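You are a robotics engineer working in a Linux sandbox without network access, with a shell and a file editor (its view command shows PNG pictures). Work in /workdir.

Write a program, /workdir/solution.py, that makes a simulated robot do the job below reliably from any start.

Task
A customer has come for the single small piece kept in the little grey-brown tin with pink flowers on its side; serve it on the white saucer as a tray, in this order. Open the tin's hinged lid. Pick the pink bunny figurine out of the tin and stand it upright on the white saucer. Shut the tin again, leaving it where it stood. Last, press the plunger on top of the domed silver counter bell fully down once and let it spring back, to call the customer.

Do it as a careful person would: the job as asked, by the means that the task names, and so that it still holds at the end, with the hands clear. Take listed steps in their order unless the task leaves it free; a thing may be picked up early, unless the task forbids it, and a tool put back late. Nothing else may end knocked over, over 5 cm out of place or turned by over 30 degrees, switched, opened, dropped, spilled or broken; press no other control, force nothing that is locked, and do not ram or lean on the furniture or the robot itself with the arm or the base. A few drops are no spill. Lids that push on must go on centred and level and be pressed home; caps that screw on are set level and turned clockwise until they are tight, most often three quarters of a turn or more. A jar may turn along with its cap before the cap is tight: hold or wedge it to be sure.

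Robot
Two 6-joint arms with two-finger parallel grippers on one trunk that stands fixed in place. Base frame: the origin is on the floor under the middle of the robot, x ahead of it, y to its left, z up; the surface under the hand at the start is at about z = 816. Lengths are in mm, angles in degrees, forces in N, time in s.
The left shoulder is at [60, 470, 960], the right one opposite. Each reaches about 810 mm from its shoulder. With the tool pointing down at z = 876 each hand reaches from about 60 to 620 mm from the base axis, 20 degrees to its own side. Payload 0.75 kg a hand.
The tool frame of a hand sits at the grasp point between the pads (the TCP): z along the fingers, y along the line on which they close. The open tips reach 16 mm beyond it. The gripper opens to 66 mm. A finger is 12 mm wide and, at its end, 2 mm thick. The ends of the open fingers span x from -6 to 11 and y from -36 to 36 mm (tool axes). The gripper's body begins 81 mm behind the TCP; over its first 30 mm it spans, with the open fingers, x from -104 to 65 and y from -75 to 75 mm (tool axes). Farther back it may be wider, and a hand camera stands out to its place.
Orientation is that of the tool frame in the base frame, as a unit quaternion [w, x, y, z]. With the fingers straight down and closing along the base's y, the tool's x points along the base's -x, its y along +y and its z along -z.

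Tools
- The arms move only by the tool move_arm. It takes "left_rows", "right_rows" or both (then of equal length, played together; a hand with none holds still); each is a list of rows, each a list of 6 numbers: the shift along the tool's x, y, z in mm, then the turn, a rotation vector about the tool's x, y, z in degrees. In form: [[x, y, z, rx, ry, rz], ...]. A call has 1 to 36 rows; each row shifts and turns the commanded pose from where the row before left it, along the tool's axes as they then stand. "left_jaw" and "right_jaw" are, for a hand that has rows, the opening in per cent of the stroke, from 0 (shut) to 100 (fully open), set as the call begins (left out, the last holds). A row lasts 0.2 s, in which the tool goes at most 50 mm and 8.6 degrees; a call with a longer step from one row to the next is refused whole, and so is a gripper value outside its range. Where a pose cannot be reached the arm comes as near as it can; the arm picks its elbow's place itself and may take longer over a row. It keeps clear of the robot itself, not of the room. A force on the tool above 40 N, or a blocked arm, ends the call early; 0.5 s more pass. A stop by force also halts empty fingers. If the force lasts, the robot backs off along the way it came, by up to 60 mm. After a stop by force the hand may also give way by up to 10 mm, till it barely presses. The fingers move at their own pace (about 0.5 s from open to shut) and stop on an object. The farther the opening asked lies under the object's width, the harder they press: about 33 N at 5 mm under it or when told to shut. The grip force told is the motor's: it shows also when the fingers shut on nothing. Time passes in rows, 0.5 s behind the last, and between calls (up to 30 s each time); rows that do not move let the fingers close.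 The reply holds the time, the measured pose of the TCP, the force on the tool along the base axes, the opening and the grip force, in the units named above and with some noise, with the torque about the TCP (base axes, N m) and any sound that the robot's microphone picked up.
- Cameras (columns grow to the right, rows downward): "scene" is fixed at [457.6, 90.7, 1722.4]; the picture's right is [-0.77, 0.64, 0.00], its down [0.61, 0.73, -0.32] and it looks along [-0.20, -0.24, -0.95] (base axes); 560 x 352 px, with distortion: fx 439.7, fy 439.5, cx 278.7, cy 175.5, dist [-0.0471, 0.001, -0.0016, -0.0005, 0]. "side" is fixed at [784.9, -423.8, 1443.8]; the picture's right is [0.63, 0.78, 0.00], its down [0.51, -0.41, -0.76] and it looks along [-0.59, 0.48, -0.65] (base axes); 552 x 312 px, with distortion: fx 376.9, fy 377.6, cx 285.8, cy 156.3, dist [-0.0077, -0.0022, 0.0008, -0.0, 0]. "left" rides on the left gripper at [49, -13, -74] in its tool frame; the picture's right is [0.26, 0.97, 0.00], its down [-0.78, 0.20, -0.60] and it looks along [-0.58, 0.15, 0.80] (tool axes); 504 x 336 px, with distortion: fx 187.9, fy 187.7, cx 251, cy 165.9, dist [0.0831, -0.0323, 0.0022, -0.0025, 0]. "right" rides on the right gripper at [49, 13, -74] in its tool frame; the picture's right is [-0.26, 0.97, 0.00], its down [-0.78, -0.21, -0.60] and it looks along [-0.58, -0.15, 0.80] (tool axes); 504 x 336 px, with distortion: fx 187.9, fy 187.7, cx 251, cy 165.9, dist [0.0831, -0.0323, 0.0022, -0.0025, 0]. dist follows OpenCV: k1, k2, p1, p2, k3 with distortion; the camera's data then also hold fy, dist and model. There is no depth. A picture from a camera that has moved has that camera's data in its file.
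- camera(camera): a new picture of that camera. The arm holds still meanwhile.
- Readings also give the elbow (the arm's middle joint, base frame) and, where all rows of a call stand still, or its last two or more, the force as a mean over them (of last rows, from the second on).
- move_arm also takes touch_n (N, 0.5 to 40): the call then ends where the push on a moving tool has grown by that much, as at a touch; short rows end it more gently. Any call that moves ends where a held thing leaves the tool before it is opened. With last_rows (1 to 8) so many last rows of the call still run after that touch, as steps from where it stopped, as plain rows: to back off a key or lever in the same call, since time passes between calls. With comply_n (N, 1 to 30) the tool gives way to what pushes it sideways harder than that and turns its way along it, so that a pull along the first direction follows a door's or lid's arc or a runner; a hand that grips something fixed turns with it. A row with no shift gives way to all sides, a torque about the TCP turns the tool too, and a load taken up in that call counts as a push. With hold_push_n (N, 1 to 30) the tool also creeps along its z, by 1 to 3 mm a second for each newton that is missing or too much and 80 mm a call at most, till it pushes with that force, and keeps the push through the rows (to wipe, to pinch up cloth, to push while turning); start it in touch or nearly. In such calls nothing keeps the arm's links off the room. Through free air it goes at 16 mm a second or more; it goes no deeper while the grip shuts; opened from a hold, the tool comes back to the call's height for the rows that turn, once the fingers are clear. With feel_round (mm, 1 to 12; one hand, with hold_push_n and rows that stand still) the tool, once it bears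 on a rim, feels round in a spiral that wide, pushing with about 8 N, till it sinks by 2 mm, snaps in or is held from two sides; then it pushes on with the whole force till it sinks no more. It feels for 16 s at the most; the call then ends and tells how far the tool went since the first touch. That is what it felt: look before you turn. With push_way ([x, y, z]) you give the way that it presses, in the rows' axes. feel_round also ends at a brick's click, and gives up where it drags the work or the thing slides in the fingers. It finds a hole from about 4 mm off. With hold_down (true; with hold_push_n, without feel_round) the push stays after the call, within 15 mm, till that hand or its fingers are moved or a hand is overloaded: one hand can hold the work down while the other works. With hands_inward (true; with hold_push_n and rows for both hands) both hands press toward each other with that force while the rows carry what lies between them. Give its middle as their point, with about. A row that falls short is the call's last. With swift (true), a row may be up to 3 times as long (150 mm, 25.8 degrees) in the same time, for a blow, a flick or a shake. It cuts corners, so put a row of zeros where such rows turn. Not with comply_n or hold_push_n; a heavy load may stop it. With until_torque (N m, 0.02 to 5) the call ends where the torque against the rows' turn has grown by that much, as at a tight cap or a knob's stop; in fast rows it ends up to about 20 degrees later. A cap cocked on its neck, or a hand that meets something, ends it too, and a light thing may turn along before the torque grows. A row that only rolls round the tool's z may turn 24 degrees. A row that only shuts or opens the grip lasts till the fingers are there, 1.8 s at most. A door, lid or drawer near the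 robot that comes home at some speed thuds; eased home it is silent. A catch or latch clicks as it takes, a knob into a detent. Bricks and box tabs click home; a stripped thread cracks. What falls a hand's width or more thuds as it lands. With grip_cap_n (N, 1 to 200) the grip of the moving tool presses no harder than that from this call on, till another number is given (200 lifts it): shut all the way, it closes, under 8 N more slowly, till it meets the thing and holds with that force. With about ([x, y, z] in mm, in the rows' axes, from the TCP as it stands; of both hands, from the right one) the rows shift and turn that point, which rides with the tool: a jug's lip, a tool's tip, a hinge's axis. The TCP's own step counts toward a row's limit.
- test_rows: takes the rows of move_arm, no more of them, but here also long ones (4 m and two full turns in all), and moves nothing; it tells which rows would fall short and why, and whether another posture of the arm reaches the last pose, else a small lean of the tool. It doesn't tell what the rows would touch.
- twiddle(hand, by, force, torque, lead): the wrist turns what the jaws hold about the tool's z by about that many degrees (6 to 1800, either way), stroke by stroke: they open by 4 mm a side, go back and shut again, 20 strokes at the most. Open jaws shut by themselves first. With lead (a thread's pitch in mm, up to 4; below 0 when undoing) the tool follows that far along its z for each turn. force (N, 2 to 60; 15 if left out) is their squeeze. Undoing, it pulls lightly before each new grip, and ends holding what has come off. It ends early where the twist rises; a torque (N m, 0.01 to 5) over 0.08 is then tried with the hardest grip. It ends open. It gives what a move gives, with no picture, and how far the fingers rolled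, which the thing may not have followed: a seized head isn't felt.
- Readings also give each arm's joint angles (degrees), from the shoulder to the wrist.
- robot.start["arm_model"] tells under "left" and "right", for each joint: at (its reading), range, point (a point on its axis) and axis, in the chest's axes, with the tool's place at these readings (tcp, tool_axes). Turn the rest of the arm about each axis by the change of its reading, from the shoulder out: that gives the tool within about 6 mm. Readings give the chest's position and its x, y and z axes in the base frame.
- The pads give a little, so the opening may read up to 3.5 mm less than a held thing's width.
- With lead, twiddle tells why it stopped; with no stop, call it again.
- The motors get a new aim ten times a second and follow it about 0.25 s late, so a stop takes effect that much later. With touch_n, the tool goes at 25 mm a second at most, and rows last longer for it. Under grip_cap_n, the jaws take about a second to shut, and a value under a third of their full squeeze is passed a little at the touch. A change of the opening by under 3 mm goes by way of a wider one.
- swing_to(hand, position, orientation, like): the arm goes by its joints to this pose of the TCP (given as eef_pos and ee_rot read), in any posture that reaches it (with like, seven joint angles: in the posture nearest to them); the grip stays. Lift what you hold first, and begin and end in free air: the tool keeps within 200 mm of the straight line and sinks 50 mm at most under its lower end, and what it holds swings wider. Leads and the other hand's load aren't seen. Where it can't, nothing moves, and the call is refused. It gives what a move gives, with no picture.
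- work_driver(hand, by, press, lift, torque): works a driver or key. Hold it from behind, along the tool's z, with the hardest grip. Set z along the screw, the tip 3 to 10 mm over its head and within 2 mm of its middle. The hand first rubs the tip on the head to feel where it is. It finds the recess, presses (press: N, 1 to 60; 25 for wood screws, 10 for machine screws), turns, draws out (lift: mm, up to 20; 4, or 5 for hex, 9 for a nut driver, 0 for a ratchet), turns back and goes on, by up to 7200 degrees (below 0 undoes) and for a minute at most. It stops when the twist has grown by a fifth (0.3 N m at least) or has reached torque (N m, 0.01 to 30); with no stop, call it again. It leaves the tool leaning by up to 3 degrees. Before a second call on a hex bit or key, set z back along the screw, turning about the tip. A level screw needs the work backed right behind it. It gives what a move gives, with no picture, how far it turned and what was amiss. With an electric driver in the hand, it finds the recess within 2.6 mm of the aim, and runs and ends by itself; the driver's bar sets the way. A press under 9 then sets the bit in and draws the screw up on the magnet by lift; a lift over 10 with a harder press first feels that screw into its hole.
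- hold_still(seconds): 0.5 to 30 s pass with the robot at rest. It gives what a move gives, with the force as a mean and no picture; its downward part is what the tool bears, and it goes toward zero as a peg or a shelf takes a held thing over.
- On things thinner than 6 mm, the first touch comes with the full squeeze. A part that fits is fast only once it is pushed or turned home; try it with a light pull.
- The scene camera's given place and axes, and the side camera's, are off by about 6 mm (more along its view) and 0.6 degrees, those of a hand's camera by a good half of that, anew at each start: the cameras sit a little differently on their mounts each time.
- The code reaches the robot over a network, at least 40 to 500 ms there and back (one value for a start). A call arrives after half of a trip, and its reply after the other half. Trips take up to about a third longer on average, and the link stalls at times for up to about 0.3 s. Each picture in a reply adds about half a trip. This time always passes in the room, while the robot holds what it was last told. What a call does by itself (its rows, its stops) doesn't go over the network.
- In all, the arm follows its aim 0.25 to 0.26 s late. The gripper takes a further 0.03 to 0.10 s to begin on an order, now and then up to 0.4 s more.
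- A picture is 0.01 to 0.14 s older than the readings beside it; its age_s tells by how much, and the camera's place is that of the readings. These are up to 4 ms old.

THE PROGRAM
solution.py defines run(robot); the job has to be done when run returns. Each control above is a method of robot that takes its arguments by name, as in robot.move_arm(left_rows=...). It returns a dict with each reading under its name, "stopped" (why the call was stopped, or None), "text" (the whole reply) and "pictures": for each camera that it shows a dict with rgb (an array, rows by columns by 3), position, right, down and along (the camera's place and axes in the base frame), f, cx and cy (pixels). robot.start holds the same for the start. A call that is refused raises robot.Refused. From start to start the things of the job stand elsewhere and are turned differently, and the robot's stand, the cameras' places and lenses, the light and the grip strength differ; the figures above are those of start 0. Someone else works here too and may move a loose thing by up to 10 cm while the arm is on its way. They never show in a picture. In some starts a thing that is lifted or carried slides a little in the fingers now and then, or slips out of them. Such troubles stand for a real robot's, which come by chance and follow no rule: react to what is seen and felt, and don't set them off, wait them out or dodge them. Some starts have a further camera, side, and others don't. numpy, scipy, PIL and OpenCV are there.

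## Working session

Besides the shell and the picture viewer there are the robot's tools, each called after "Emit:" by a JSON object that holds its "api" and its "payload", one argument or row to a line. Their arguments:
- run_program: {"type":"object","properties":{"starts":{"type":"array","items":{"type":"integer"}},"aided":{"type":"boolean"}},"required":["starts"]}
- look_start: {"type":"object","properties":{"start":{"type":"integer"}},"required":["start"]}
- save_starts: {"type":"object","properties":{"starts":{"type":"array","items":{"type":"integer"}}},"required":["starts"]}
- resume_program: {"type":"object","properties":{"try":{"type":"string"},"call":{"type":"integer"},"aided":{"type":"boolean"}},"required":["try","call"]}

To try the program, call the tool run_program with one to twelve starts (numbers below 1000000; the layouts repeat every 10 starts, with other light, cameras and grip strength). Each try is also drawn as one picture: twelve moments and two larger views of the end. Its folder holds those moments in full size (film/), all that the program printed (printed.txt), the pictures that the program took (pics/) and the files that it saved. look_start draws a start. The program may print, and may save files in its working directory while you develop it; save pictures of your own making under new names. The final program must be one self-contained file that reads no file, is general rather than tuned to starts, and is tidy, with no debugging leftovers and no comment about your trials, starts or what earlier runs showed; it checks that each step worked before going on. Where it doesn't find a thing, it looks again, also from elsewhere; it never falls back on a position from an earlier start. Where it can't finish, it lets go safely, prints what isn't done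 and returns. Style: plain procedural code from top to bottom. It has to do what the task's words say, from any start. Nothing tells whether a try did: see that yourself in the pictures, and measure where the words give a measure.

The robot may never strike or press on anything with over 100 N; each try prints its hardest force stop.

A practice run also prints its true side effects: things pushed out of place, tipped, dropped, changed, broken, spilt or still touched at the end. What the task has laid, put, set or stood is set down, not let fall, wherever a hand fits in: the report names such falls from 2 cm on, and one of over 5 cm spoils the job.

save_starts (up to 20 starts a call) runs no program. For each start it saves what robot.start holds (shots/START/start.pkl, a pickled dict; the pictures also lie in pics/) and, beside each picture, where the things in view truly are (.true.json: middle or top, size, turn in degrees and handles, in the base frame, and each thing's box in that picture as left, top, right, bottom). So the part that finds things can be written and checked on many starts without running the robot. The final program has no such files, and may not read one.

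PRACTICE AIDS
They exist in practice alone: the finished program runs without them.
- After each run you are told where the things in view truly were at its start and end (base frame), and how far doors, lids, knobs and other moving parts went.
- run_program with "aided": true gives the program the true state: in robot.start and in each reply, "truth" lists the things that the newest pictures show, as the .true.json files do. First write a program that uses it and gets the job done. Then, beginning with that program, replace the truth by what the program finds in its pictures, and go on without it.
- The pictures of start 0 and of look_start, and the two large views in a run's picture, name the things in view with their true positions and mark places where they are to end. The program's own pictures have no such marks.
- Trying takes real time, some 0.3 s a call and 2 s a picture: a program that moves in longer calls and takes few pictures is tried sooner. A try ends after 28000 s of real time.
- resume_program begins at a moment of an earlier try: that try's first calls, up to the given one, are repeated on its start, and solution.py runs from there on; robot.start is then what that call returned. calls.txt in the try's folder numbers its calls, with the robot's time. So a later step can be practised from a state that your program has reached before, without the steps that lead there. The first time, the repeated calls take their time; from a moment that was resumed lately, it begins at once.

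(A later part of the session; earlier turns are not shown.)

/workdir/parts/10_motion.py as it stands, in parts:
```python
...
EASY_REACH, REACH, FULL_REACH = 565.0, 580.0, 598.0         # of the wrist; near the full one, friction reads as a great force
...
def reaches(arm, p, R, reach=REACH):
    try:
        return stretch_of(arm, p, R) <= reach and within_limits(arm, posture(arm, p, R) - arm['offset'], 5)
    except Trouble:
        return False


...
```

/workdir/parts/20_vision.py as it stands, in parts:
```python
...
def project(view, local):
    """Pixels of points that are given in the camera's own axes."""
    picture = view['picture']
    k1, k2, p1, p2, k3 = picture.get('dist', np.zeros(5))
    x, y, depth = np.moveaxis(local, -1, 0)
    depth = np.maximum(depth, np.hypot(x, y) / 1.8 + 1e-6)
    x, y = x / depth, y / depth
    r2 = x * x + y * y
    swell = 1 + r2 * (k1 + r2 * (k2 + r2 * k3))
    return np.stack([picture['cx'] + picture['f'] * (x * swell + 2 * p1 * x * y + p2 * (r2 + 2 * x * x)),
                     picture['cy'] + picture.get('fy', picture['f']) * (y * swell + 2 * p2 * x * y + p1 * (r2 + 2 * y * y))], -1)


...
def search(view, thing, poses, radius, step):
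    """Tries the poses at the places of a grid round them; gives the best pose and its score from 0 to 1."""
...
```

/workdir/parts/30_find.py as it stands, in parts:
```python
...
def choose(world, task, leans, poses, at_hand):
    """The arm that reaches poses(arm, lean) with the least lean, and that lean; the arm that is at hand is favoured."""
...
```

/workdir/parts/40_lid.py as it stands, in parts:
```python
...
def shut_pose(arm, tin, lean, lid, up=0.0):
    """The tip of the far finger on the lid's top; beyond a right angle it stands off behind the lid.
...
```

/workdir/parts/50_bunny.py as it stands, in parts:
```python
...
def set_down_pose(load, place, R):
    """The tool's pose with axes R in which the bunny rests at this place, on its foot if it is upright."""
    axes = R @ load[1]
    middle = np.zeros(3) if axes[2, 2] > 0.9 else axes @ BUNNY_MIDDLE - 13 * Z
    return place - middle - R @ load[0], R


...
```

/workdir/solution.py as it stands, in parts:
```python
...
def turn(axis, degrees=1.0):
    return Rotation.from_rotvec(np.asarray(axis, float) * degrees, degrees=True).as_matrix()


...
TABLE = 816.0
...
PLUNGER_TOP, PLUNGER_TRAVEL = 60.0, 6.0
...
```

```bash
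cd /workdir && sed -n 980,1402p solution.py
```

```text
    around = (cv2.dilate(inside.astype(np.uint8), np.ones((19, 19), np.uint8)) > 0) & view['free'] & ~inside
    if not (inside.any() and around.any()):
        return 0.0
    warmth = view['tone'][..., 1]
    warm = warmth > (np.median(warmth[inside]) + np.median(warmth[around])) / 2
    return (warm & inside).sum() / (inside.sum() + (warm & around).sum())


def best_reading(readings, views):
    """The bunny's pose that fits both views best; in one alone, standing and lying or head and foot may look alike."""
    best, most = None, 0.0
    for reading in readings:
        fits = [bunny_again(view, reading) for view in views]
        merit = sum(overlap(view, pose) + 0.3 * support for view, (pose, support) in zip(views, fits))
        if merit > most and min(support for _, support in fits) > 0.72:
            best, most = fits[-1][0], merit
    return best


def with_saucer(world, arm, view, place):
    """The view, set right by the saucer if that is near the place."""
    if length(place[:2] - world['saucer'][:2]) < 130:
        saucer = locate(arm, view, SAUCER, world['saucer'], widely=True)
        world['saucer'] = world['saucer'] if saucer is None else saucer
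    return view


def bunny_near(world, arm, place):
    """The bunny's pose if it is near this place."""
    def view_at(point, heading):
        return with_saucer(world, arm, view_from(arm, np.r_[point[:2], TABLE + 30], heading), point)

    first = view_at(place, 0)
    for spot in sorted(peach_spots(world, first), key=lambda spot: length(spot - place))[:3]:
        readings = bunny_readings(world, first, spot) if length((spot - place)[:2]) < 200 and can_view(arm, spot) else []
        if readings:
            second = view_at(spot, -45 * arm['side'])
            readings += bunny_readings(world, second, point_of(readings[-1], BUNNY_MIDDLE))
            pose = best_reading(readings, (first, second))
            if pose is not None:
                return pose
    return None


def bunny_places(world):
    """Where to look for the bunny: where it was last, in the tin, where the fixed cameras suggest, all over the counter."""
    if world['bunny'] is not None:
        yield point_of(world['bunny'], BUNNY_MIDDLE)
    yield world['tin'][:3]
    for view in fixed_views(world):
        yield from peach_spots(world, view)[:3]
    for lookout in [world['saucer'], *LOOKOUTS]:
        yield lookout[:3]


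def find_bunny(world):
    """Gives the arm that has found the bunny and has it in view."""
    for place in bunny_places(world):
        if over_tin(world, place):
            arm, _ = find_tin_for(world, plan_tin_grasp)
            pose = bunny_in_tin(world, arm['view'])
        else:
            arm = take_turn(world, world['arms'][0 if place[1] > 60 else 1])
            pose = bunny_near(world, arm, place) if can_view(arm, place) else None
        if pose is not None:
            world['bunny'] = pose
            return arm
    raise Impasse('the bunny does not stand in the tin, and is not to be seen on the counter or the saucer')


# ---------------------------------------------------------------- picking up the bunny

GRASP_GAP = 48
ROOMY, TIGHT = 9, 5         # clearances of the hand


def note_load(arm, bunny):
    origin, R = frame(bunny)
    arm['load'] = arm['R'].T @ (origin - arm['p']), arm['R'].T @ R


def take_hold(world, arm):
    grip(arm, 20)
    if not 18 < arm['gap'] < 39:
        raise Trouble('the fingers missed the bunny')
    note_load(arm, world['bunny'])
    world['set down'] = False


def tin_grasp(arm, tin, aside, height, roll):
    """The fingertips in or over the tin, clear of its front wall and of the open lid."""
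    return on_thing(tin, np.array([6.5, aside, height]), turn(X, -roll * arm['side']) @ pitched(15), TIP_MIDDLE)


def plan_tin_grasp(world, at_hand):
    """The arm that is to reach into the tin, if possible one that also reaches the saucer, and its roll."""
    def poses(arm, roll):
        return [tin_grasp(arm, world['tin'], 0, 32, roll)]

    for arm in world['arms']:
        for roll in range(14 if arm is at_hand else 12):
            if reaches_saucer(world, arm) and reaches(arm, *poses(arm, roll)[0]):
                return arm, roll
    return choose(world, 'into the tin', range(16), poses, at_hand)


def pick_from_tin(world, arm, roll):
    def above(height):
        return tin_grasp(arm, world['tin'], aside, height, np.interp(height, (32, top), (roll, top_roll)))

    aside, top = seen_from(world['tin'], world['bunny'][:3])[1], 2 * TIN_RIM - 8
    top_roll = next((more for more in range(roll, 35) if reaches(arm, *tin_grasp(arm, world['tin'], aside, top, more), EASY_REACH + 5)), 35)
    go(arm, *above(TIN_RIM + 28), gap=46)
    look(world, arm, TIN)
    bunny = bunny_in_tin(world, arm['view'])
    if bunny is None:
        raise Trouble('the bunny does not stand in the tin')
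    in_tin = seen_from(world['tin'], bunny[:3])
    aside, room = in_tin[1], TIN_HALF[1] - TIN_WALL - abs(in_tin[1])
    gap = np.clip(2 * (room - 20), 41, 46)
    depth = np.clip((room - gap / 2 - 4) / np.tan(np.radians(26.5 + roll)) - gap / 2 * np.radians(roll), 18, 32)
    go(arm, *above(TIN_RIM + 8), 6, within=2, gap=gap)
    look(world, arm, TIN, 5)
    world['bunny'] = np.r_[point_of(world['tin'], in_tin), bunny[3:]]
    go(arm, *above(TIN_RIM - depth), 5, within=2.5)
    take_hold(world, arm)
    lead(arm, [above(height) for height in np.arange(TIN_RIM - depth + 1, 2 * TIN_RIM - depth + 24, 3.5)])


def finger_points(p, R, gap, backs):
    return np.vstack([finger_corners(gap, side, back) for side in (1, -1) for back in backs]) @ R.T + p


def clearance(world, p, R, gap):
    """How far the hand in this pose stays from the tin and the bell, and its body from the counter.

    The height of the other things is not known, so room counts as tight where the body hangs low over one of them.
    """
    body = np.array([[x, y, z] for x in np.linspace(-104, 65, 8) for y in np.linspace(-75, 75, 7) for z in (-81, -111)]) @ R.T + p
    points, overview = np.vstack([body, finger_points(p, R, gap + 4, (20, 45, 70))]), world['overview']
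    to_tin = np.abs(seen_from(world['tin'], points) - [9, 0, 0]) - [30, TIN_HALF[1], 102]
    to_bell = np.maximum(np.linalg.norm((points - world['bell'][:3])[:, :2], axis=1) - 44, points[:, 2] - TABLE - PLUNGER_TOP)
    tight = np.any(pixel_values(overview['clutter'], pixels_of(overview, body)) & (body[:, 2] < TABLE + 88))
    return min(to_tin.max(1).min(), to_bell.min(), body[:, 2].min() - TABLE - 10, TIGHT if tight else np.inf)


def headroom(world, p, R):
    """How high the open fingers are over the saucer or the counter."""
    return min(point[2] - ground(world, point) for point in finger_points(p, R, GRASP_GAP + 2, (5, 10, 15)))


def grasps(world, bunny):
    """The tool's poses for taking the bunny from the counter or the saucer, the better ones first.

    It is held by its ears if they are at its sides, else by its head; if it lies, from the head's end, so as to stand it up.
    """
    origin, axes = frame(bunny)
    if upright(bunny):
        heading = (bunny[5] + 90) % 180 - 90
        for pitch, roll in ((15, 0), (30, 0), (0, 0), (15, 12), (15, -12), (42, 0), (30, 12), (30, -12), (-15, 0)):
            for flip in (0, 180):
                R = turn(Z, heading + flip) @ turn(X, roll) @ pitched(pitch)
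                yield origin + 28 * Z - R @ (TIP_MIDDLE - 4 * Z), R
    else:
        hold = point_of(bunny, BUNNY_EARS if abs(axes[2, 1]) < 0.55 else BUNNY_HEAD)
        heading, dip = np.degrees(np.arctan2(axes[1, 2], axes[0, 2])), np.clip(length(bunny[3:5]) - 90, 0, 9)
        for aside in (0, 25, -25):
            for pitch, flip in ((-30 - dip, 0), (45 + 0.7 * dip, 180), (0, 0), (0, 180), (15, 0), (-15, 180), (30, 0)):
                R = turn(Z, heading + flip + aside) @ pitched(pitch)
                p = hold - R @ TIP_MIDDLE
                yield p + R[:, 2] / -R[2, 2] * np.clip(headroom(world, p, R) - 1, 3, 8), R


def can_grasp(world, arm, p, R, room):
    return reaches(arm, p, R) and reaches(arm, p + 50 * Z, R, FULL_REACH) and clearance(world, p, R, GRASP_GAP) >= room


def plan_grasp(world):
    """The arm that is to take the bunny from the counter or the saucer, and the number of its grasp."""
    for room, least_headroom in ((ROOMY, 0), (0, 0), (0, -10)):
        for arm in sorted(world['arms'], key=lambda arm: length(arm['points'][1] - world['saucer'][:3])):
            for number, (p, R) in enumerate(grasps(world, world['bunny'])):
                if can_grasp(world, arm, p, R, room) and headroom(world, p, R) > least_headroom:
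                    return arm, number
    raise Trouble('no arm can get at the bunny')


def pick_from_counter(world, arm, number):
    rise(arm)
    p, R = list(grasps(world, world['bunny']))[number]
    go(arm, *leaned(arm, np.r_[p[:2], SAFE_HEIGHT], R), gap=GRASP_GAP)
    for up in (48, 30):
        go(arm, p + up * Z, R, 12, within=3)
        bunny, support = bunny_again(with_saucer(world, arm, hand_view(arm), p), world['bunny'])
        if support < 0.75:
            raise Trouble('the bunny is not as it was')
        world['bunny'] = bunny
        p, R = min(grasps(world, bunny), key=lambda grasp: length(turn_vector(grasp[1] @ R.T)))
    go(arm, p, R, 6, within=2.5)
    take_hold(world, arm)
    go(arm, p + 35 * Z, R, 8)


# ---------------------------------------------------------------- setting down the bunny

def set_down_pose(load, place, R):
    """The tool's pose with axes R in which the bunny rests at this place, on its foot if it is upright."""
    axes = R @ load[1]
    middle = np.zeros(3) if axes[2, 2] > 0.9 else axes @ BUNNY_MIDDLE - 13 * Z
    return place - middle - R @ load[0], R


def plan_set_down(world, arm, place):
    """The tool's axes for standing the bunny at this place, else for laying it there so that it can be grasped better."""
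    load = arm['load']
    righted = righting(arm['R'] @ load[1]) @ arm['R']
    heading = np.degrees(np.arctan2(righted[0, 1], righted[1, 1]))
    for standing, room in ((True, ROOMY), (True, TIGHT), (False, ROOMY), (False, TIGHT)):
        for change in sorted(range(-180, 180, 15), key=abs):
            p, R = set_down_pose(load, place, turn(Z, heading + change) @ righted if standing else turn(Z, change) @ arm['R'])
            if can_grasp(world, arm, p, R, room):
                laid = pose_of(p + R @ load[0], R @ load[1])
                if standing or all(can_grasp(world, arm, *grasp, room) for grasp in list(grasps(world, laid))[:2]):
                    return R
    raise Trouble('the hand cannot get to where the bunny is to go')


def saucer_well(world):
    return world['saucer'][:3] + SAUCER_HEIGHTS[0] * Z


def reaches_saucer(world, arm):
    return reaches(arm, saucer_well(world) + 75 * Z, pitched(15))


def bare_spot(world):
    """A bare place on the counter at which one hand can leave the bunny for the other."""
    view = next(fixed_views(world))
    xs, ys = np.arange(240, 620, 5), np.arange(-250, 250, 5)
    grid = np.array([[[x, y, TABLE] for y in ys] for x in xs])
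    away = np.linalg.norm((grid - world['tin'][:3])[..., :2], axis=2)
    bare = pixel_values(bare_counter(world, view), pixels_of(view, grid)) & (away > 55)
    room = 5 * cv2.distanceTransform(np.pad(bare, 1).astype(np.uint8), cv2.DIST_L2, 5)[1:-1, 1:-1]
    for index in np.argsort(0.1 * away - np.minimum(room, 55), axis=None):
        place = grid.reshape(-1, 3)[index]
        if room.flat[index] > 30 and all(reaches(arm, place + 80 * Z, pitched(15)) for arm in world['arms']):
            return place
    raise Trouble('there is no bare place on the counter that both arms reach')


def carry(world, arm, place, R):
    """Takes the bunny to just above this place, low but clear of the tin and the bell."""
    def foot():
        return held_pose(arm)[:3]

    p, R = set_down_pose(arm['load'], place + 28 * Z, R)
    if over_tin(world, foot()):
        aside = seen_from(world['tin'], place)[1]
        way_out = point_of(world['tin'], [-10, np.sign(aside) * 100, 0] if abs(aside) > 100 else [-65, aside / 2, 0])
        go(arm, *leaned(arm, arm['p'] + (way_out - foot()) * [1, 1, 0], arm['R']), 15)
    way = [(arm['p'] + share * (p - arm['p']), arm['R'] if share < 0.5 else R) for share in np.linspace(0.2, 0.8, 7)]
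    if min(clearance(world, *pose, 40) for pose in way) < TIGHT or length(turn_vector(R @ arm['R'].T)) > 100:
        rise(arm)
        go(arm, *leaned(arm, np.r_[p[:2], SAFE_HEIGHT], R), 22)
    go(arm, p, R, 15)


def see_load(arm, view):
    """Notes how the bunny now sits in the fingers."""
    pose, view = held_pose(arm), dict(view, free=view['between fingers'])
    starts = [pose - [0, 0, sunk, 0, 0, 0, 0] for sunk in (0, 5, 10)]
    starts += likeliest(view, BUNNY, starts, 6, 2, 1)
    pose, support = fit_bunny(view, BUNNY, starts, (3, 3, 4, 8, 8, 12))
    if support > 0.75:
        note_load(arm, pose)


def release_bunny(world, arm):
    world['bunny'], world['set down'] = held_pose(arm), True
    let_go(arm, GRASP_GAP + 4)
    go(arm, *leaned(arm, arm['p'] + 45 * Z - 8 * arm['R'][:, 2], arm['R']), 8)


def set_down(world, arm, spot):
    """Puts the bunny in the middle of the saucer, or on the spot if one is given."""
    def plan():
        place = saucer_well(world) if spot is None else spot
        return place, plan_set_down(world, arm, place)

    facing_saucer = spot is None and plan()[1][2, 2] < -0.7
    if spot is None and not facing_saucer:
        find(world, SAUCER, arm)
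    carry(world, arm, *plan())
    for up in (14, 5) if facing_saucer else (18, 12):
        if facing_saucer:
            look(world, arm, SAUCER, 30)
        see_load(arm, arm['view'] if facing_saucer else hand_view(arm))
        place, R = plan()
        go(arm, *set_down_pose(arm['load'], place + up * Z, R), 6, within=4)
    if not feel_down(arm, 30):
        raise Trouble('the bunny does not come to rest')
    release_bunny(world, arm)


def served(world):
    """Whether the bunny stands in the middle of the saucer, and got there by being set down rather than by a fall."""
    return world['set down'] and upright(world['bunny']) and length((world['bunny'] - world['saucer'])[:2]) < 18


def serve_bunny(world):
    arm = holder(world)
    if arm is not None:
        find(world, SAUCER, arm)
        spot = None if reaches_saucer(world, arm) else bare_spot(world)
    else:
        looking = find_bunny(world)
        if served(world):
            return True
        in_tin = over_tin(world, world['bunny'][:3])
        arm, way = plan_tin_grasp(world, looking) if in_tin else plan_grasp(world)
        spot = None if reaches_saucer(world, arm) else bare_spot(world)
        if in_tin and (arm is not looking or spot is not None):
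            find(world, TIN, arm)
    try:
        if arm['load'] is None:
            (pick_from_tin if in_tin else pick_from_counter)(world, take_turn(world, arm), way)
        set_down(world, arm, spot)
    finally:
        if arm['gap'] < 15:
            world['bunny'] = pose_of(arm['p'] - BUNNY_MIDDLE, np.eye(3))
    return False


# ---------------------------------------------------------------- the bell

def ring_bell(world):
    """Presses the plunger; once the bell has sounded it is not pressed again, whatever goes wrong after that."""
    if world['rung']:
        return True
    arm = find(world, BELL)
    R = leaned(arm, world['bell'][:3] + (PLUNGER_TOP + 50) * Z, DOWN, TIP_MIDDLE)[1]
    for up, speed in ((40, 20), (14, 10)):
        go(arm, world['bell'][:3] + (PLUNGER_TOP + up) * Z - R @ TIP_MIDDLE, R, speed, gap=3)
        look(world, arm, BELL)
    top = world['bell'][:3] + PLUNGER_TOP * Z - R @ TIP_MIDDLE
    go(arm, top + 7 * Z, R, 4, within=1.5)
    arm['clicked'] = False
    try:
        go(arm, top - (PLUNGER_TRAVEL + 4) * Z, R, 4)
        world['rung'] = feel_down(arm, 6) and abs(top[2] - arm['p'][2] - PLUNGER_TRAVEL) < 3
    finally:
        world['rung'] |= arm['clicked']
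    go(arm, top + 35 * Z, R, 10)
    if not world['rung']:
        raise Trouble('the plunger did not go down')
    return True


# ---------------------------------------------------------------- the job
# Each step looks how things stand and does what is next; it gives True once it finds its part of the job done.

STEPS = ((open_tin, 'opening the tin'), (serve_bunny, 'standing the bunny on the saucer'),
         (shut_tin, 'shutting the tin'), (ring_bell, 'ringing the bell'))


def back_off(world):
    """Frees the hands that do not carry the bunny from whatever they are at, and lifts them clear."""
    for arm in world['arms']:
        if arm['load'] is None:
            let_go(arm, np.clip(arm['gap'] + 14 * (arm['squeeze'] > 3), 0, STROKE))
            if arm['p'][2] < SAFE_HEIGHT - 20:
                go(arm, *leaned(arm, arm['p'] - 40 * arm['R'][:, 2], arm['R']), 8)
                rise(arm)


def attempt(world, action):
    try:
        action(world)
    except (Trouble, world['robot'].Refused) as trouble:
        print(f'Trouble: {trouble}.')


def persist(world, step):
    """Goes on with a step till it is done, cannot be done, or has gone wrong too often; tells whether it is done."""
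    troubles = 0
    for _ in range(20):
        try:
            if step(world):
                return True
        except (Trouble, world['robot'].Refused) as trouble:
            print(f'Trouble: {trouble}.')
            attempt(world, back_off)
            troubles += 1
            if troubles == 8 or isinstance(trouble, Impasse):
                break
    return False


def leave_bunny_on_counter(world):
    set_down(world, holder(world), bare_spot(world))


def leave_bunny_here(world):
    arm = holder(world)
    feel_down(arm, arm['p'][2] - TABLE)
    release_bunny(world, arm)


def run(robot):
    world = {'robot': robot, 'arms': [make_arm(robot, 'left'), make_arm(robot, 'right')],
             'bunny': None, 'set down': False, 'rung': False}
    view = next(fixed_views(world))
    for thing in (TIN, SAUCER, BELL):
        world[thing['name']] = survey(view, thing)
    world['overview'] = dict(view, clutter=clutter_in(world, view))
    for number, (step, _) in enumerate(STEPS):
        if not persist(world, step):
            print('Not done:', ', '.join(words for _, words in STEPS[number:]) + '.')
            break
    for action in (leave_bunny_on_counter, leave_bunny_here):
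        if holder(world) is not None:
            attempt(world, action)
    attempt(world, park_both)
```

```bash
cd /workdir && cp solution.py old/final_parts5.py && awk 'length > 120 {print FILENAME":"FNR": "length": "$0}' parts/[0-9]*.py; tail -c 120 parts/10_motion.py | cat -A | tail -5; head -3 parts/20_vision.py | cat -A; grep -n "DEV" parts/[0-9]*.py | head -30
```

```text
parts/05_shapes.py:28: 122: BUNNY_COLOUR = np.array([0.16, 0.11, 0.05])         # against the counter: log red over green, green over blue, brightness
parts/10_motion.py:7: 126: EASY_REACH, REACH, FULL_REACH = 565.0, 580.0, 598.0         # of the wrist; near the full one, friction reads as a great force
parts/20_vision.py:25: 129:                      picture['cy'] + picture.get('fy', picture['f']) * (y * swell + 2 * p2 * x * y + p1 * (r2 + 2 * y * y))], -1)
parts/20_vision.py:116: 124:             weights = sizes * clearness / (1 + ((misses - slopes @ change) / (tolerance * reach)) ** 2) / (0.6 * reach) ** 2
parts/25_look.py:18: 121:     fits = [fit_edges(view, lambda place: (edges, [], arm['camera_axes'], place), told + [x, y, 0], told, np.eye(3) / 16)
parts/25_look.py:58: 124:     spots = np.array([[point_of(tin, [-TIN_HALF[0], y, z]) for y in range(-40, 41, 5)] for z in TIN_RIM + np.arange(-6, 7)])
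parts/25_look.py:64: 133:     """Fits the thing's pose and the arm's joint offsets to a picture; gives the pose, the offsets, their covariance, the support."""
parts/25_look.py:94: 121:             poses = [np.r_[pose[:2], TABLE, 0, 0, pose[5] + t, lid] for t in (turns if thing is TIN and widely else [0])]
parts/30_find.py:47: 122:     choices = sorted(((lean, arm) for lean in leans for arm in world['arms']), key=lambda c: c[0] - 8 * (c[1] is at_hand))
parts/30_find.py:95: 125:     outlines, _ = cv2.findContours(cv2.morphologyEx(bare, cv2.MORPH_OPEN, speck), cv2.RETR_EXTERNAL, cv2.CHAIN_APPROX_SIMPLE)
parts/30_find.py:134: 123:     """Finds the tin with the arm that plan(world, arm at hand) -> (arm, lean) picks for it; gives the arm and its lean."""
parts/40_lid.py:89: 134:     return choose(world, 'behind the lid', range(36, 63, 2), lambda arm, lean: [shut_pose(arm, world['tin'], lean, 130, 45)], at_hand)
parts/50_bunny.py:30: 125:     return [pose for pose, _ in sorted((search(view, model, [p], radius, step) for p in poses), key=lambda r: -r[1])[:count]]
parts/50_bunny.py:38: 123:     poses = [np.r_[point_of(tin, [2, y, TIN_FLOOR]), 0, 0, tin[5] + t, 0] for y in range(-30, 31, 6) for t in (-40, 0, 40)]
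parts/50_bunny.py:72: 122:         middle = view['t'] + (place - view['t']) * (ground(world, place) + height - view['t'][2]) / (place - view['t'])[2]
parts/50_bunny.py:75: 123:     poses = likeliest(view, BUNNY, [resting(turn(Z, heading), BUNNY_MIDDLE[2]) for heading in range(0, 360, 20)], 10, 2, 4)
parts/50_bunny.py:77: 136:         lying = [turn(Z, quarter + heading) @ turn(Y, 90) @ turn(Z, roll) for heading in range(0, 90, 15) for roll in range(0, 360, 45)]
parts/50_bunny.py:121: 121:         readings = bunny_readings(world, first, spot) if length((spot - place)[:2]) < 200 and can_view(arm, spot) else []
parts/50_bunny.py:132: 124:     """Where to look for the bunny: where it was last, in the tin, where the fixed cameras suggest, all over the counter."""
parts/50_bunny.py:198: 140:     top_roll = next((more for more in range(roll, 35) if reaches(arm, *tin_grasp(arm, world['tin'], aside, top, more), EASY_REACH + 5)), 35)
parts/50_bunny.py:227: 130:     body = np.array([[x, y, z] for x in np.linspace(-104, 65, 8) for y in np.linspace(-75, 75, 7) for z in (-81, -111)]) @ R.T + p
parts/50_bunny.py:230: 126:     to_bell = np.maximum(np.linalg.norm((points - world['bell'][:3])[:, :2], axis=1) - 44, points[:, 2] - TABLE - PLUNGER_TOP)
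parts/50_bunny.py:243: 125:     It is held by its ears if they are at its sides, else by its head; if it lies, from the head's end, so as to stand it up.
parts/50_bunny.py:305: 122:     """The tool's axes for standing the bunny at this place, else for laying it there so that it can be grasped better."""
parts/50_bunny.py:311: 126:             p, R = set_down_pose(load, place, turn(Z, heading + change) @ righted if standing else turn(Z, change) @ arm['R'])
 arm['force'][2] > 9:$
            return True$
        if arm['p'][2] < p[2] - depth:$
            break$
    return False$
$
# ---------------------------------------------------------------- finding shapes in pictures$
$
parts/10_motion.py:138:    arm['goal'] = q  # DEV
parts/25_look.py:97:    print('   seen', thing['name'], np.round(found, 1), 'support %.2f' % support, 'offset', np.round(offset, 1))  # DEV
parts/50_bunny.py:40:    print('   bunny in tin', np.round(pose, 1), 'support %.2f' % support)  # DEV
parts/50_bunny.py:102:    print('   both', best, 'merit %.2f' % most)  # DEV
parts/50_bunny.py:212:    hand_view(arm)  # DEV
parts/50_bunny.py:214:    hand_view(arm)  # DEV
parts/50_bunny.py:283:        print('   again', np.round(bunny, 1), 'support %.2f' % support, 'grasp', number)  # DEV
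parts/50_bunny.py:289:    hand_view(arm)  # DEV
parts/50_bunny.py:291:    hand_view(arm)  # DEV
parts/50_bunny.py:365:    print('   held', np.round(held_pose(arm), 1), '->', np.round(pose, 1), 'support %.2f' % support)  # DEV
parts/50_bunny.py:394:    hand_view(arm)  # DEV
parts/60_bell.py:16:    hand_view(arm)  # DEV
parts/60_bell.py:21:        print('pressed', (top - arm['p']).round(1), world['rung'], arm['clicked'])  # DEV
parts/60_bell.py:24:    hand_view(arm)  # DEV
parts/60_bell.py:89:        print('==', step.__name__)  # DEV
```

```bash
cd /workdir && cat > wrap.py <<'EOF'
def rep(path, a, b):
    s = open(path).read()
    assert s.count(a) == 1, (path, a, s.count(a))
    open(path, 'w').write(s.replace(a, b))
rep('parts/10_motion.py', "EASY_REACH, REACH, FULL_REACH = 565.0, 580.0, 598.0         # of the wrist; near the full one, friction reads as a great force",
    "EASY_REACH, REACH, FULL_REACH = 565.0, 580.0, 598.0         # of the wrist; near the last, friction reads as force")
rep('parts/20_vision.py', """    return np.stack([picture['cx'] + picture['f'] * (x * swell + 2 * p1 * x * y + p2 * (r2 + 2 * x * x)),
                     picture['cy'] + picture.get('fy', picture['f']) * (y * swell + 2 * p2 * x * y + p1 * (r2 + 2 * y * y))], -1)
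""", """    x, y = x * swell + 2 * p1 * x * y + p2 * (r2 + 2 * x * x), y * swell + 2 * p2 * x * y + p1 * (r2 + 2 * y * y)
    return np.stack([picture['cx'] + picture['f'] * x, picture['cy'] + picture.get('fy', picture['f']) * y], -1)
""")
rep('parts/25_look.py', '''"""Fits the thing's pose and the arm's joint offsets to a picture; gives the pose, the offsets, their covariance, the support."""''',
    '''"""Fits the thing's pose and the arm's joint offsets to a picture.

    Gives the pose, the offsets, their covariance, and the support.
    """''')
rep('parts/30_find.py', "    outlines, _ = cv2.findContours(cv2.morphologyEx(bare, cv2.MORPH_OPEN, speck), cv2.RETR_EXTERNAL, cv2.CHAIN_APPROX_SIMPLE)\n",
    "    outlines, _ = cv2.findContours(cv2.morphologyEx(bare, cv2.MORPH_OPEN, speck),\n                                   cv2.RETR_EXTERNAL, cv2.CHAIN_APPROX_SIMPLE)\n")
rep('parts/40_lid.py', "    return choose(world, 'behind the lid', range(36, 63, 2), lambda arm, lean: [shut_pose(arm, world['tin'], lean, 130, 45)], at_hand)\n",
    "    return choose(world, 'behind the lid', range(36, 63, 2),\n                  lambda arm, lean: [shut_pose(arm, world['tin'], lean, 130, 45)], at_hand)\n")
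rep('parts/50_bunny.py', "    return [pose for pose, _ in sorted((search(view, model, [p], radius, step) for p in poses), key=lambda r: -r[1])[:count]]\n",
    "    results = sorted((search(view, model, [pose], radius, step) for pose in poses), key=lambda result: -result[1])\n    return [pose for pose, _ in results[:count]]\n")
rep('parts/50_bunny.py', "@ turn(Z, roll) for heading in range(0, 90, 15) for roll in range(0, 360, 45)]",
    "@ turn(Z, roll)\n                 for heading in range(0, 90, 15) for roll in range(0, 360, 45)]")
rep('parts/50_bunny.py', "next((more for more in range(roll, 35) if reaches(", "next((more for more in range(roll, 35)\n                     if reaches(")
rep('parts/50_bunny.py', "for y in np.linspace(-75, 75, 7) for z in (-81, -111)]) @ R.T + p", "for y in np.linspace(-75, 75, 7)\n                     for z in (-81, -111)]) @ R.T + p")
rep('parts/50_bunny.py', "axis=1) - 44, points[:, 2] - TABLE - PLUNGER_TOP)", "axis=1) - 44,\n                         points[:, 2] - TABLE - PLUNGER_TOP)")
rep('parts/50_bunny.py', "else by its head; if it lies, from the head's end, so as to stand it up.", "else by its head;\n    if it lies, from the head's end, so as to stand it up.")
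rep('parts/50_bunny.py', "            p, R = set_down_pose(load, place, turn(Z, heading + change) @ righted if standing else turn(Z, change) @ arm['R'])\n",
    "            axes = turn(Z, heading + change) @ righted if standing else turn(Z, change) @ arm['R']\n            p, R = set_down_pose(load, place, axes)\n")
open('parts/10_motion.py', 'a').write('\n')
EOF
python3 wrap.py && ./mk.sh final && diff old/final_parts5.py solution.py; grep -n -B3 '^# -----' solution.py | head -80; grep -nE "DEV|open\(|pickle|truth|import " solution.py; python3 -m pyflakes solution.py 2>&1 | head
```

```text
208c208
< EASY_REACH, REACH, FULL_REACH = 565.0, 580.0, 598.0         # of the wrist; near the full one, friction reads as a great force
---
> EASY_REACH, REACH, FULL_REACH = 565.0, 580.0, 598.0         # of the wrist; near the last, friction reads as force
412a413
> 
435,436c436,437
<     return np.stack([picture['cx'] + picture['f'] * (x * swell + 2 * p1 * x * y + p2 * (r2 + 2 * x * x)),
<                      picture['cy'] + picture.get('fy', picture['f']) * (y * swell + 2 * p2 * x * y + p1 * (r2 + 2 * y * y))], -1)
---
>     x, y = x * swell + 2 * p1 * x * y + p2 * (r2 + 2 * x * x), y * swell + 2 * p2 * x * y + p1 * (r2 + 2 * y * y)
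>     return np.stack([picture['cx'] + picture['f'] * x, picture['cy'] + picture.get('fy', picture['f']) * y], -1)
597c598,601
<     """Fits the thing's pose and the arm's joint offsets to a picture; gives the pose, the offsets, their covariance, the support."""
---
>     """Fits the thing's pose and the arm's joint offsets to a picture.
> 
>     Gives the pose, the offsets, their covariance, and the support.
>     """
730c734,735
<     outlines, _ = cv2.findContours(cv2.morphologyEx(bare, cv2.MORPH_OPEN, speck), cv2.RETR_EXTERNAL, cv2.CHAIN_APPROX_SIMPLE)
---
>     outlines, _ = cv2.findContours(cv2.morphologyEx(bare, cv2.MORPH_OPEN, speck),
>                                    cv2.RETR_EXTERNAL, cv2.CHAIN_APPROX_SIMPLE)
881c886,887
<     return choose(world, 'behind the lid', range(36, 63, 2), lambda arm, lean: [shut_pose(arm, world['tin'], lean, 130, 45)], at_hand)
---
>     return choose(world, 'behind the lid', range(36, 63, 2),
>                   lambda arm, lean: [shut_pose(arm, world['tin'], lean, 130, 45)], at_hand)
925c931,932
<     return [pose for pose, _ in sorted((search(view, model, [p], radius, step) for p in poses), key=lambda r: -r[1])[:count]]
---
>     results = sorted((search(view, model, [pose], radius, step) for pose in poses), key=lambda result: -result[1])
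>     return [pose for pose, _ in results[:count]]
971c978,979
<         lying = [turn(Z, quarter + heading) @ turn(Y, 90) @ turn(Z, roll) for heading in range(0, 90, 15) for roll in range(0, 360, 45)]
---
>         lying = [turn(Z, quarter + heading) @ turn(Y, 90) @ turn(Z, roll)
>                  for heading in range(0, 90, 15) for roll in range(0, 360, 45)]
1091c1099,1100
<     top_roll = next((more for more in range(roll, 35) if reaches(arm, *tin_grasp(arm, world['tin'], aside, top, more), EASY_REACH + 5)), 35)
---
>     top_roll = next((more for more in range(roll, 35)
>                      if reaches(arm, *tin_grasp(arm, world['tin'], aside, top, more), EASY_REACH + 5)), 35)
1118c1127,1128
<     body = np.array([[x, y, z] for x in np.linspace(-104, 65, 8) for y in np.linspace(-75, 75, 7) for z in (-81, -111)]) @ R.T + p
---
>     body = np.array([[x, y, z] for x in np.linspace(-104, 65, 8) for y in np.linspace(-75, 75, 7)
>                      for z in (-81, -111)]) @ R.T + p
1121c1131,1132
<     to_bell = np.maximum(np.linalg.norm((points - world['bell'][:3])[:, :2], axis=1) - 44, points[:, 2] - TABLE - PLUNGER_TOP)
---
>     to_bell = np.maximum(np.linalg.norm((points - world['bell'][:3])[:, :2], axis=1) - 44,
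>                          points[:, 2] - TABLE - PLUNGER_TOP)
1134c1145,1146
<     It is held by its ears if they are at its sides, else by its head; if it lies, from the head's end, so as to stand it up.
---
>     It is held by its ears if they are at its sides, else by its head;
>     if it lies, from the head's end, so as to stand it up.
1199c1211,1212
<             p, R = set_down_pose(load, place, turn(Z, heading + change) @ righted if standing else turn(Z, change) @ arm['R'])
---
>             axes = turn(Z, heading + change) @ righted if standing else turn(Z, change) @ arm['R']
>             p, R = set_down_pose(load, place, axes)
15-    """A step cannot be done at all."""
16-
17-
18:# ---------------------------------------------------------------- geometry
--
42-    return turn(Y, -degrees) @ DOWN
43-
44-
45:# ---------------------------------------------------------------- the shapes of the things
--
201-    return dict(thing, shape=open_tin_shape) if lid > LID_SHUT else thing
202-
203-
204:# ---------------------------------------------------------------- moving the arms
--
411-    return False
412-
413-
414:# ---------------------------------------------------------------- finding shapes in pictures
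--
533-    return numbers, total, float(support)
534-
535-
536:# ---------------------------------------------------------------- looking with a hand's camera
--
639-    return found
640-
641-
642:# ---------------------------------------------------------------- getting to the things
--
797-    return pose
798-
799-
800:# ---------------------------------------------------------------- the lid
--
901-    return False
902-
903-
904:# ---------------------------------------------------------------- seeing the bunny
--
1055-    raise Impasse('the bunny does not stand in the tin, and is not to be seen on the counter or the saucer')
1056-
1057-
1058:# ---------------------------------------------------------------- picking up the bunny
--
1192-    go(arm, p + 35 * Z, R, 8)
1193-
1194-
1195:# ---------------------------------------------------------------- setting down the bunny
--
1323-    return False
1324-
1325-
1326:# ---------------------------------------------------------------- the bell
--
1348-    return True
1349-
1350-
1351:# ---------------------------------------------------------------- the job
2:import cv2
3:import numpy as np
4:from scipy.spatial.transform import Rotation
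854:def push_lid_open(world, arm):
869:        push_lid_open(world, arm)
python3.13: No module named pyflakes
```

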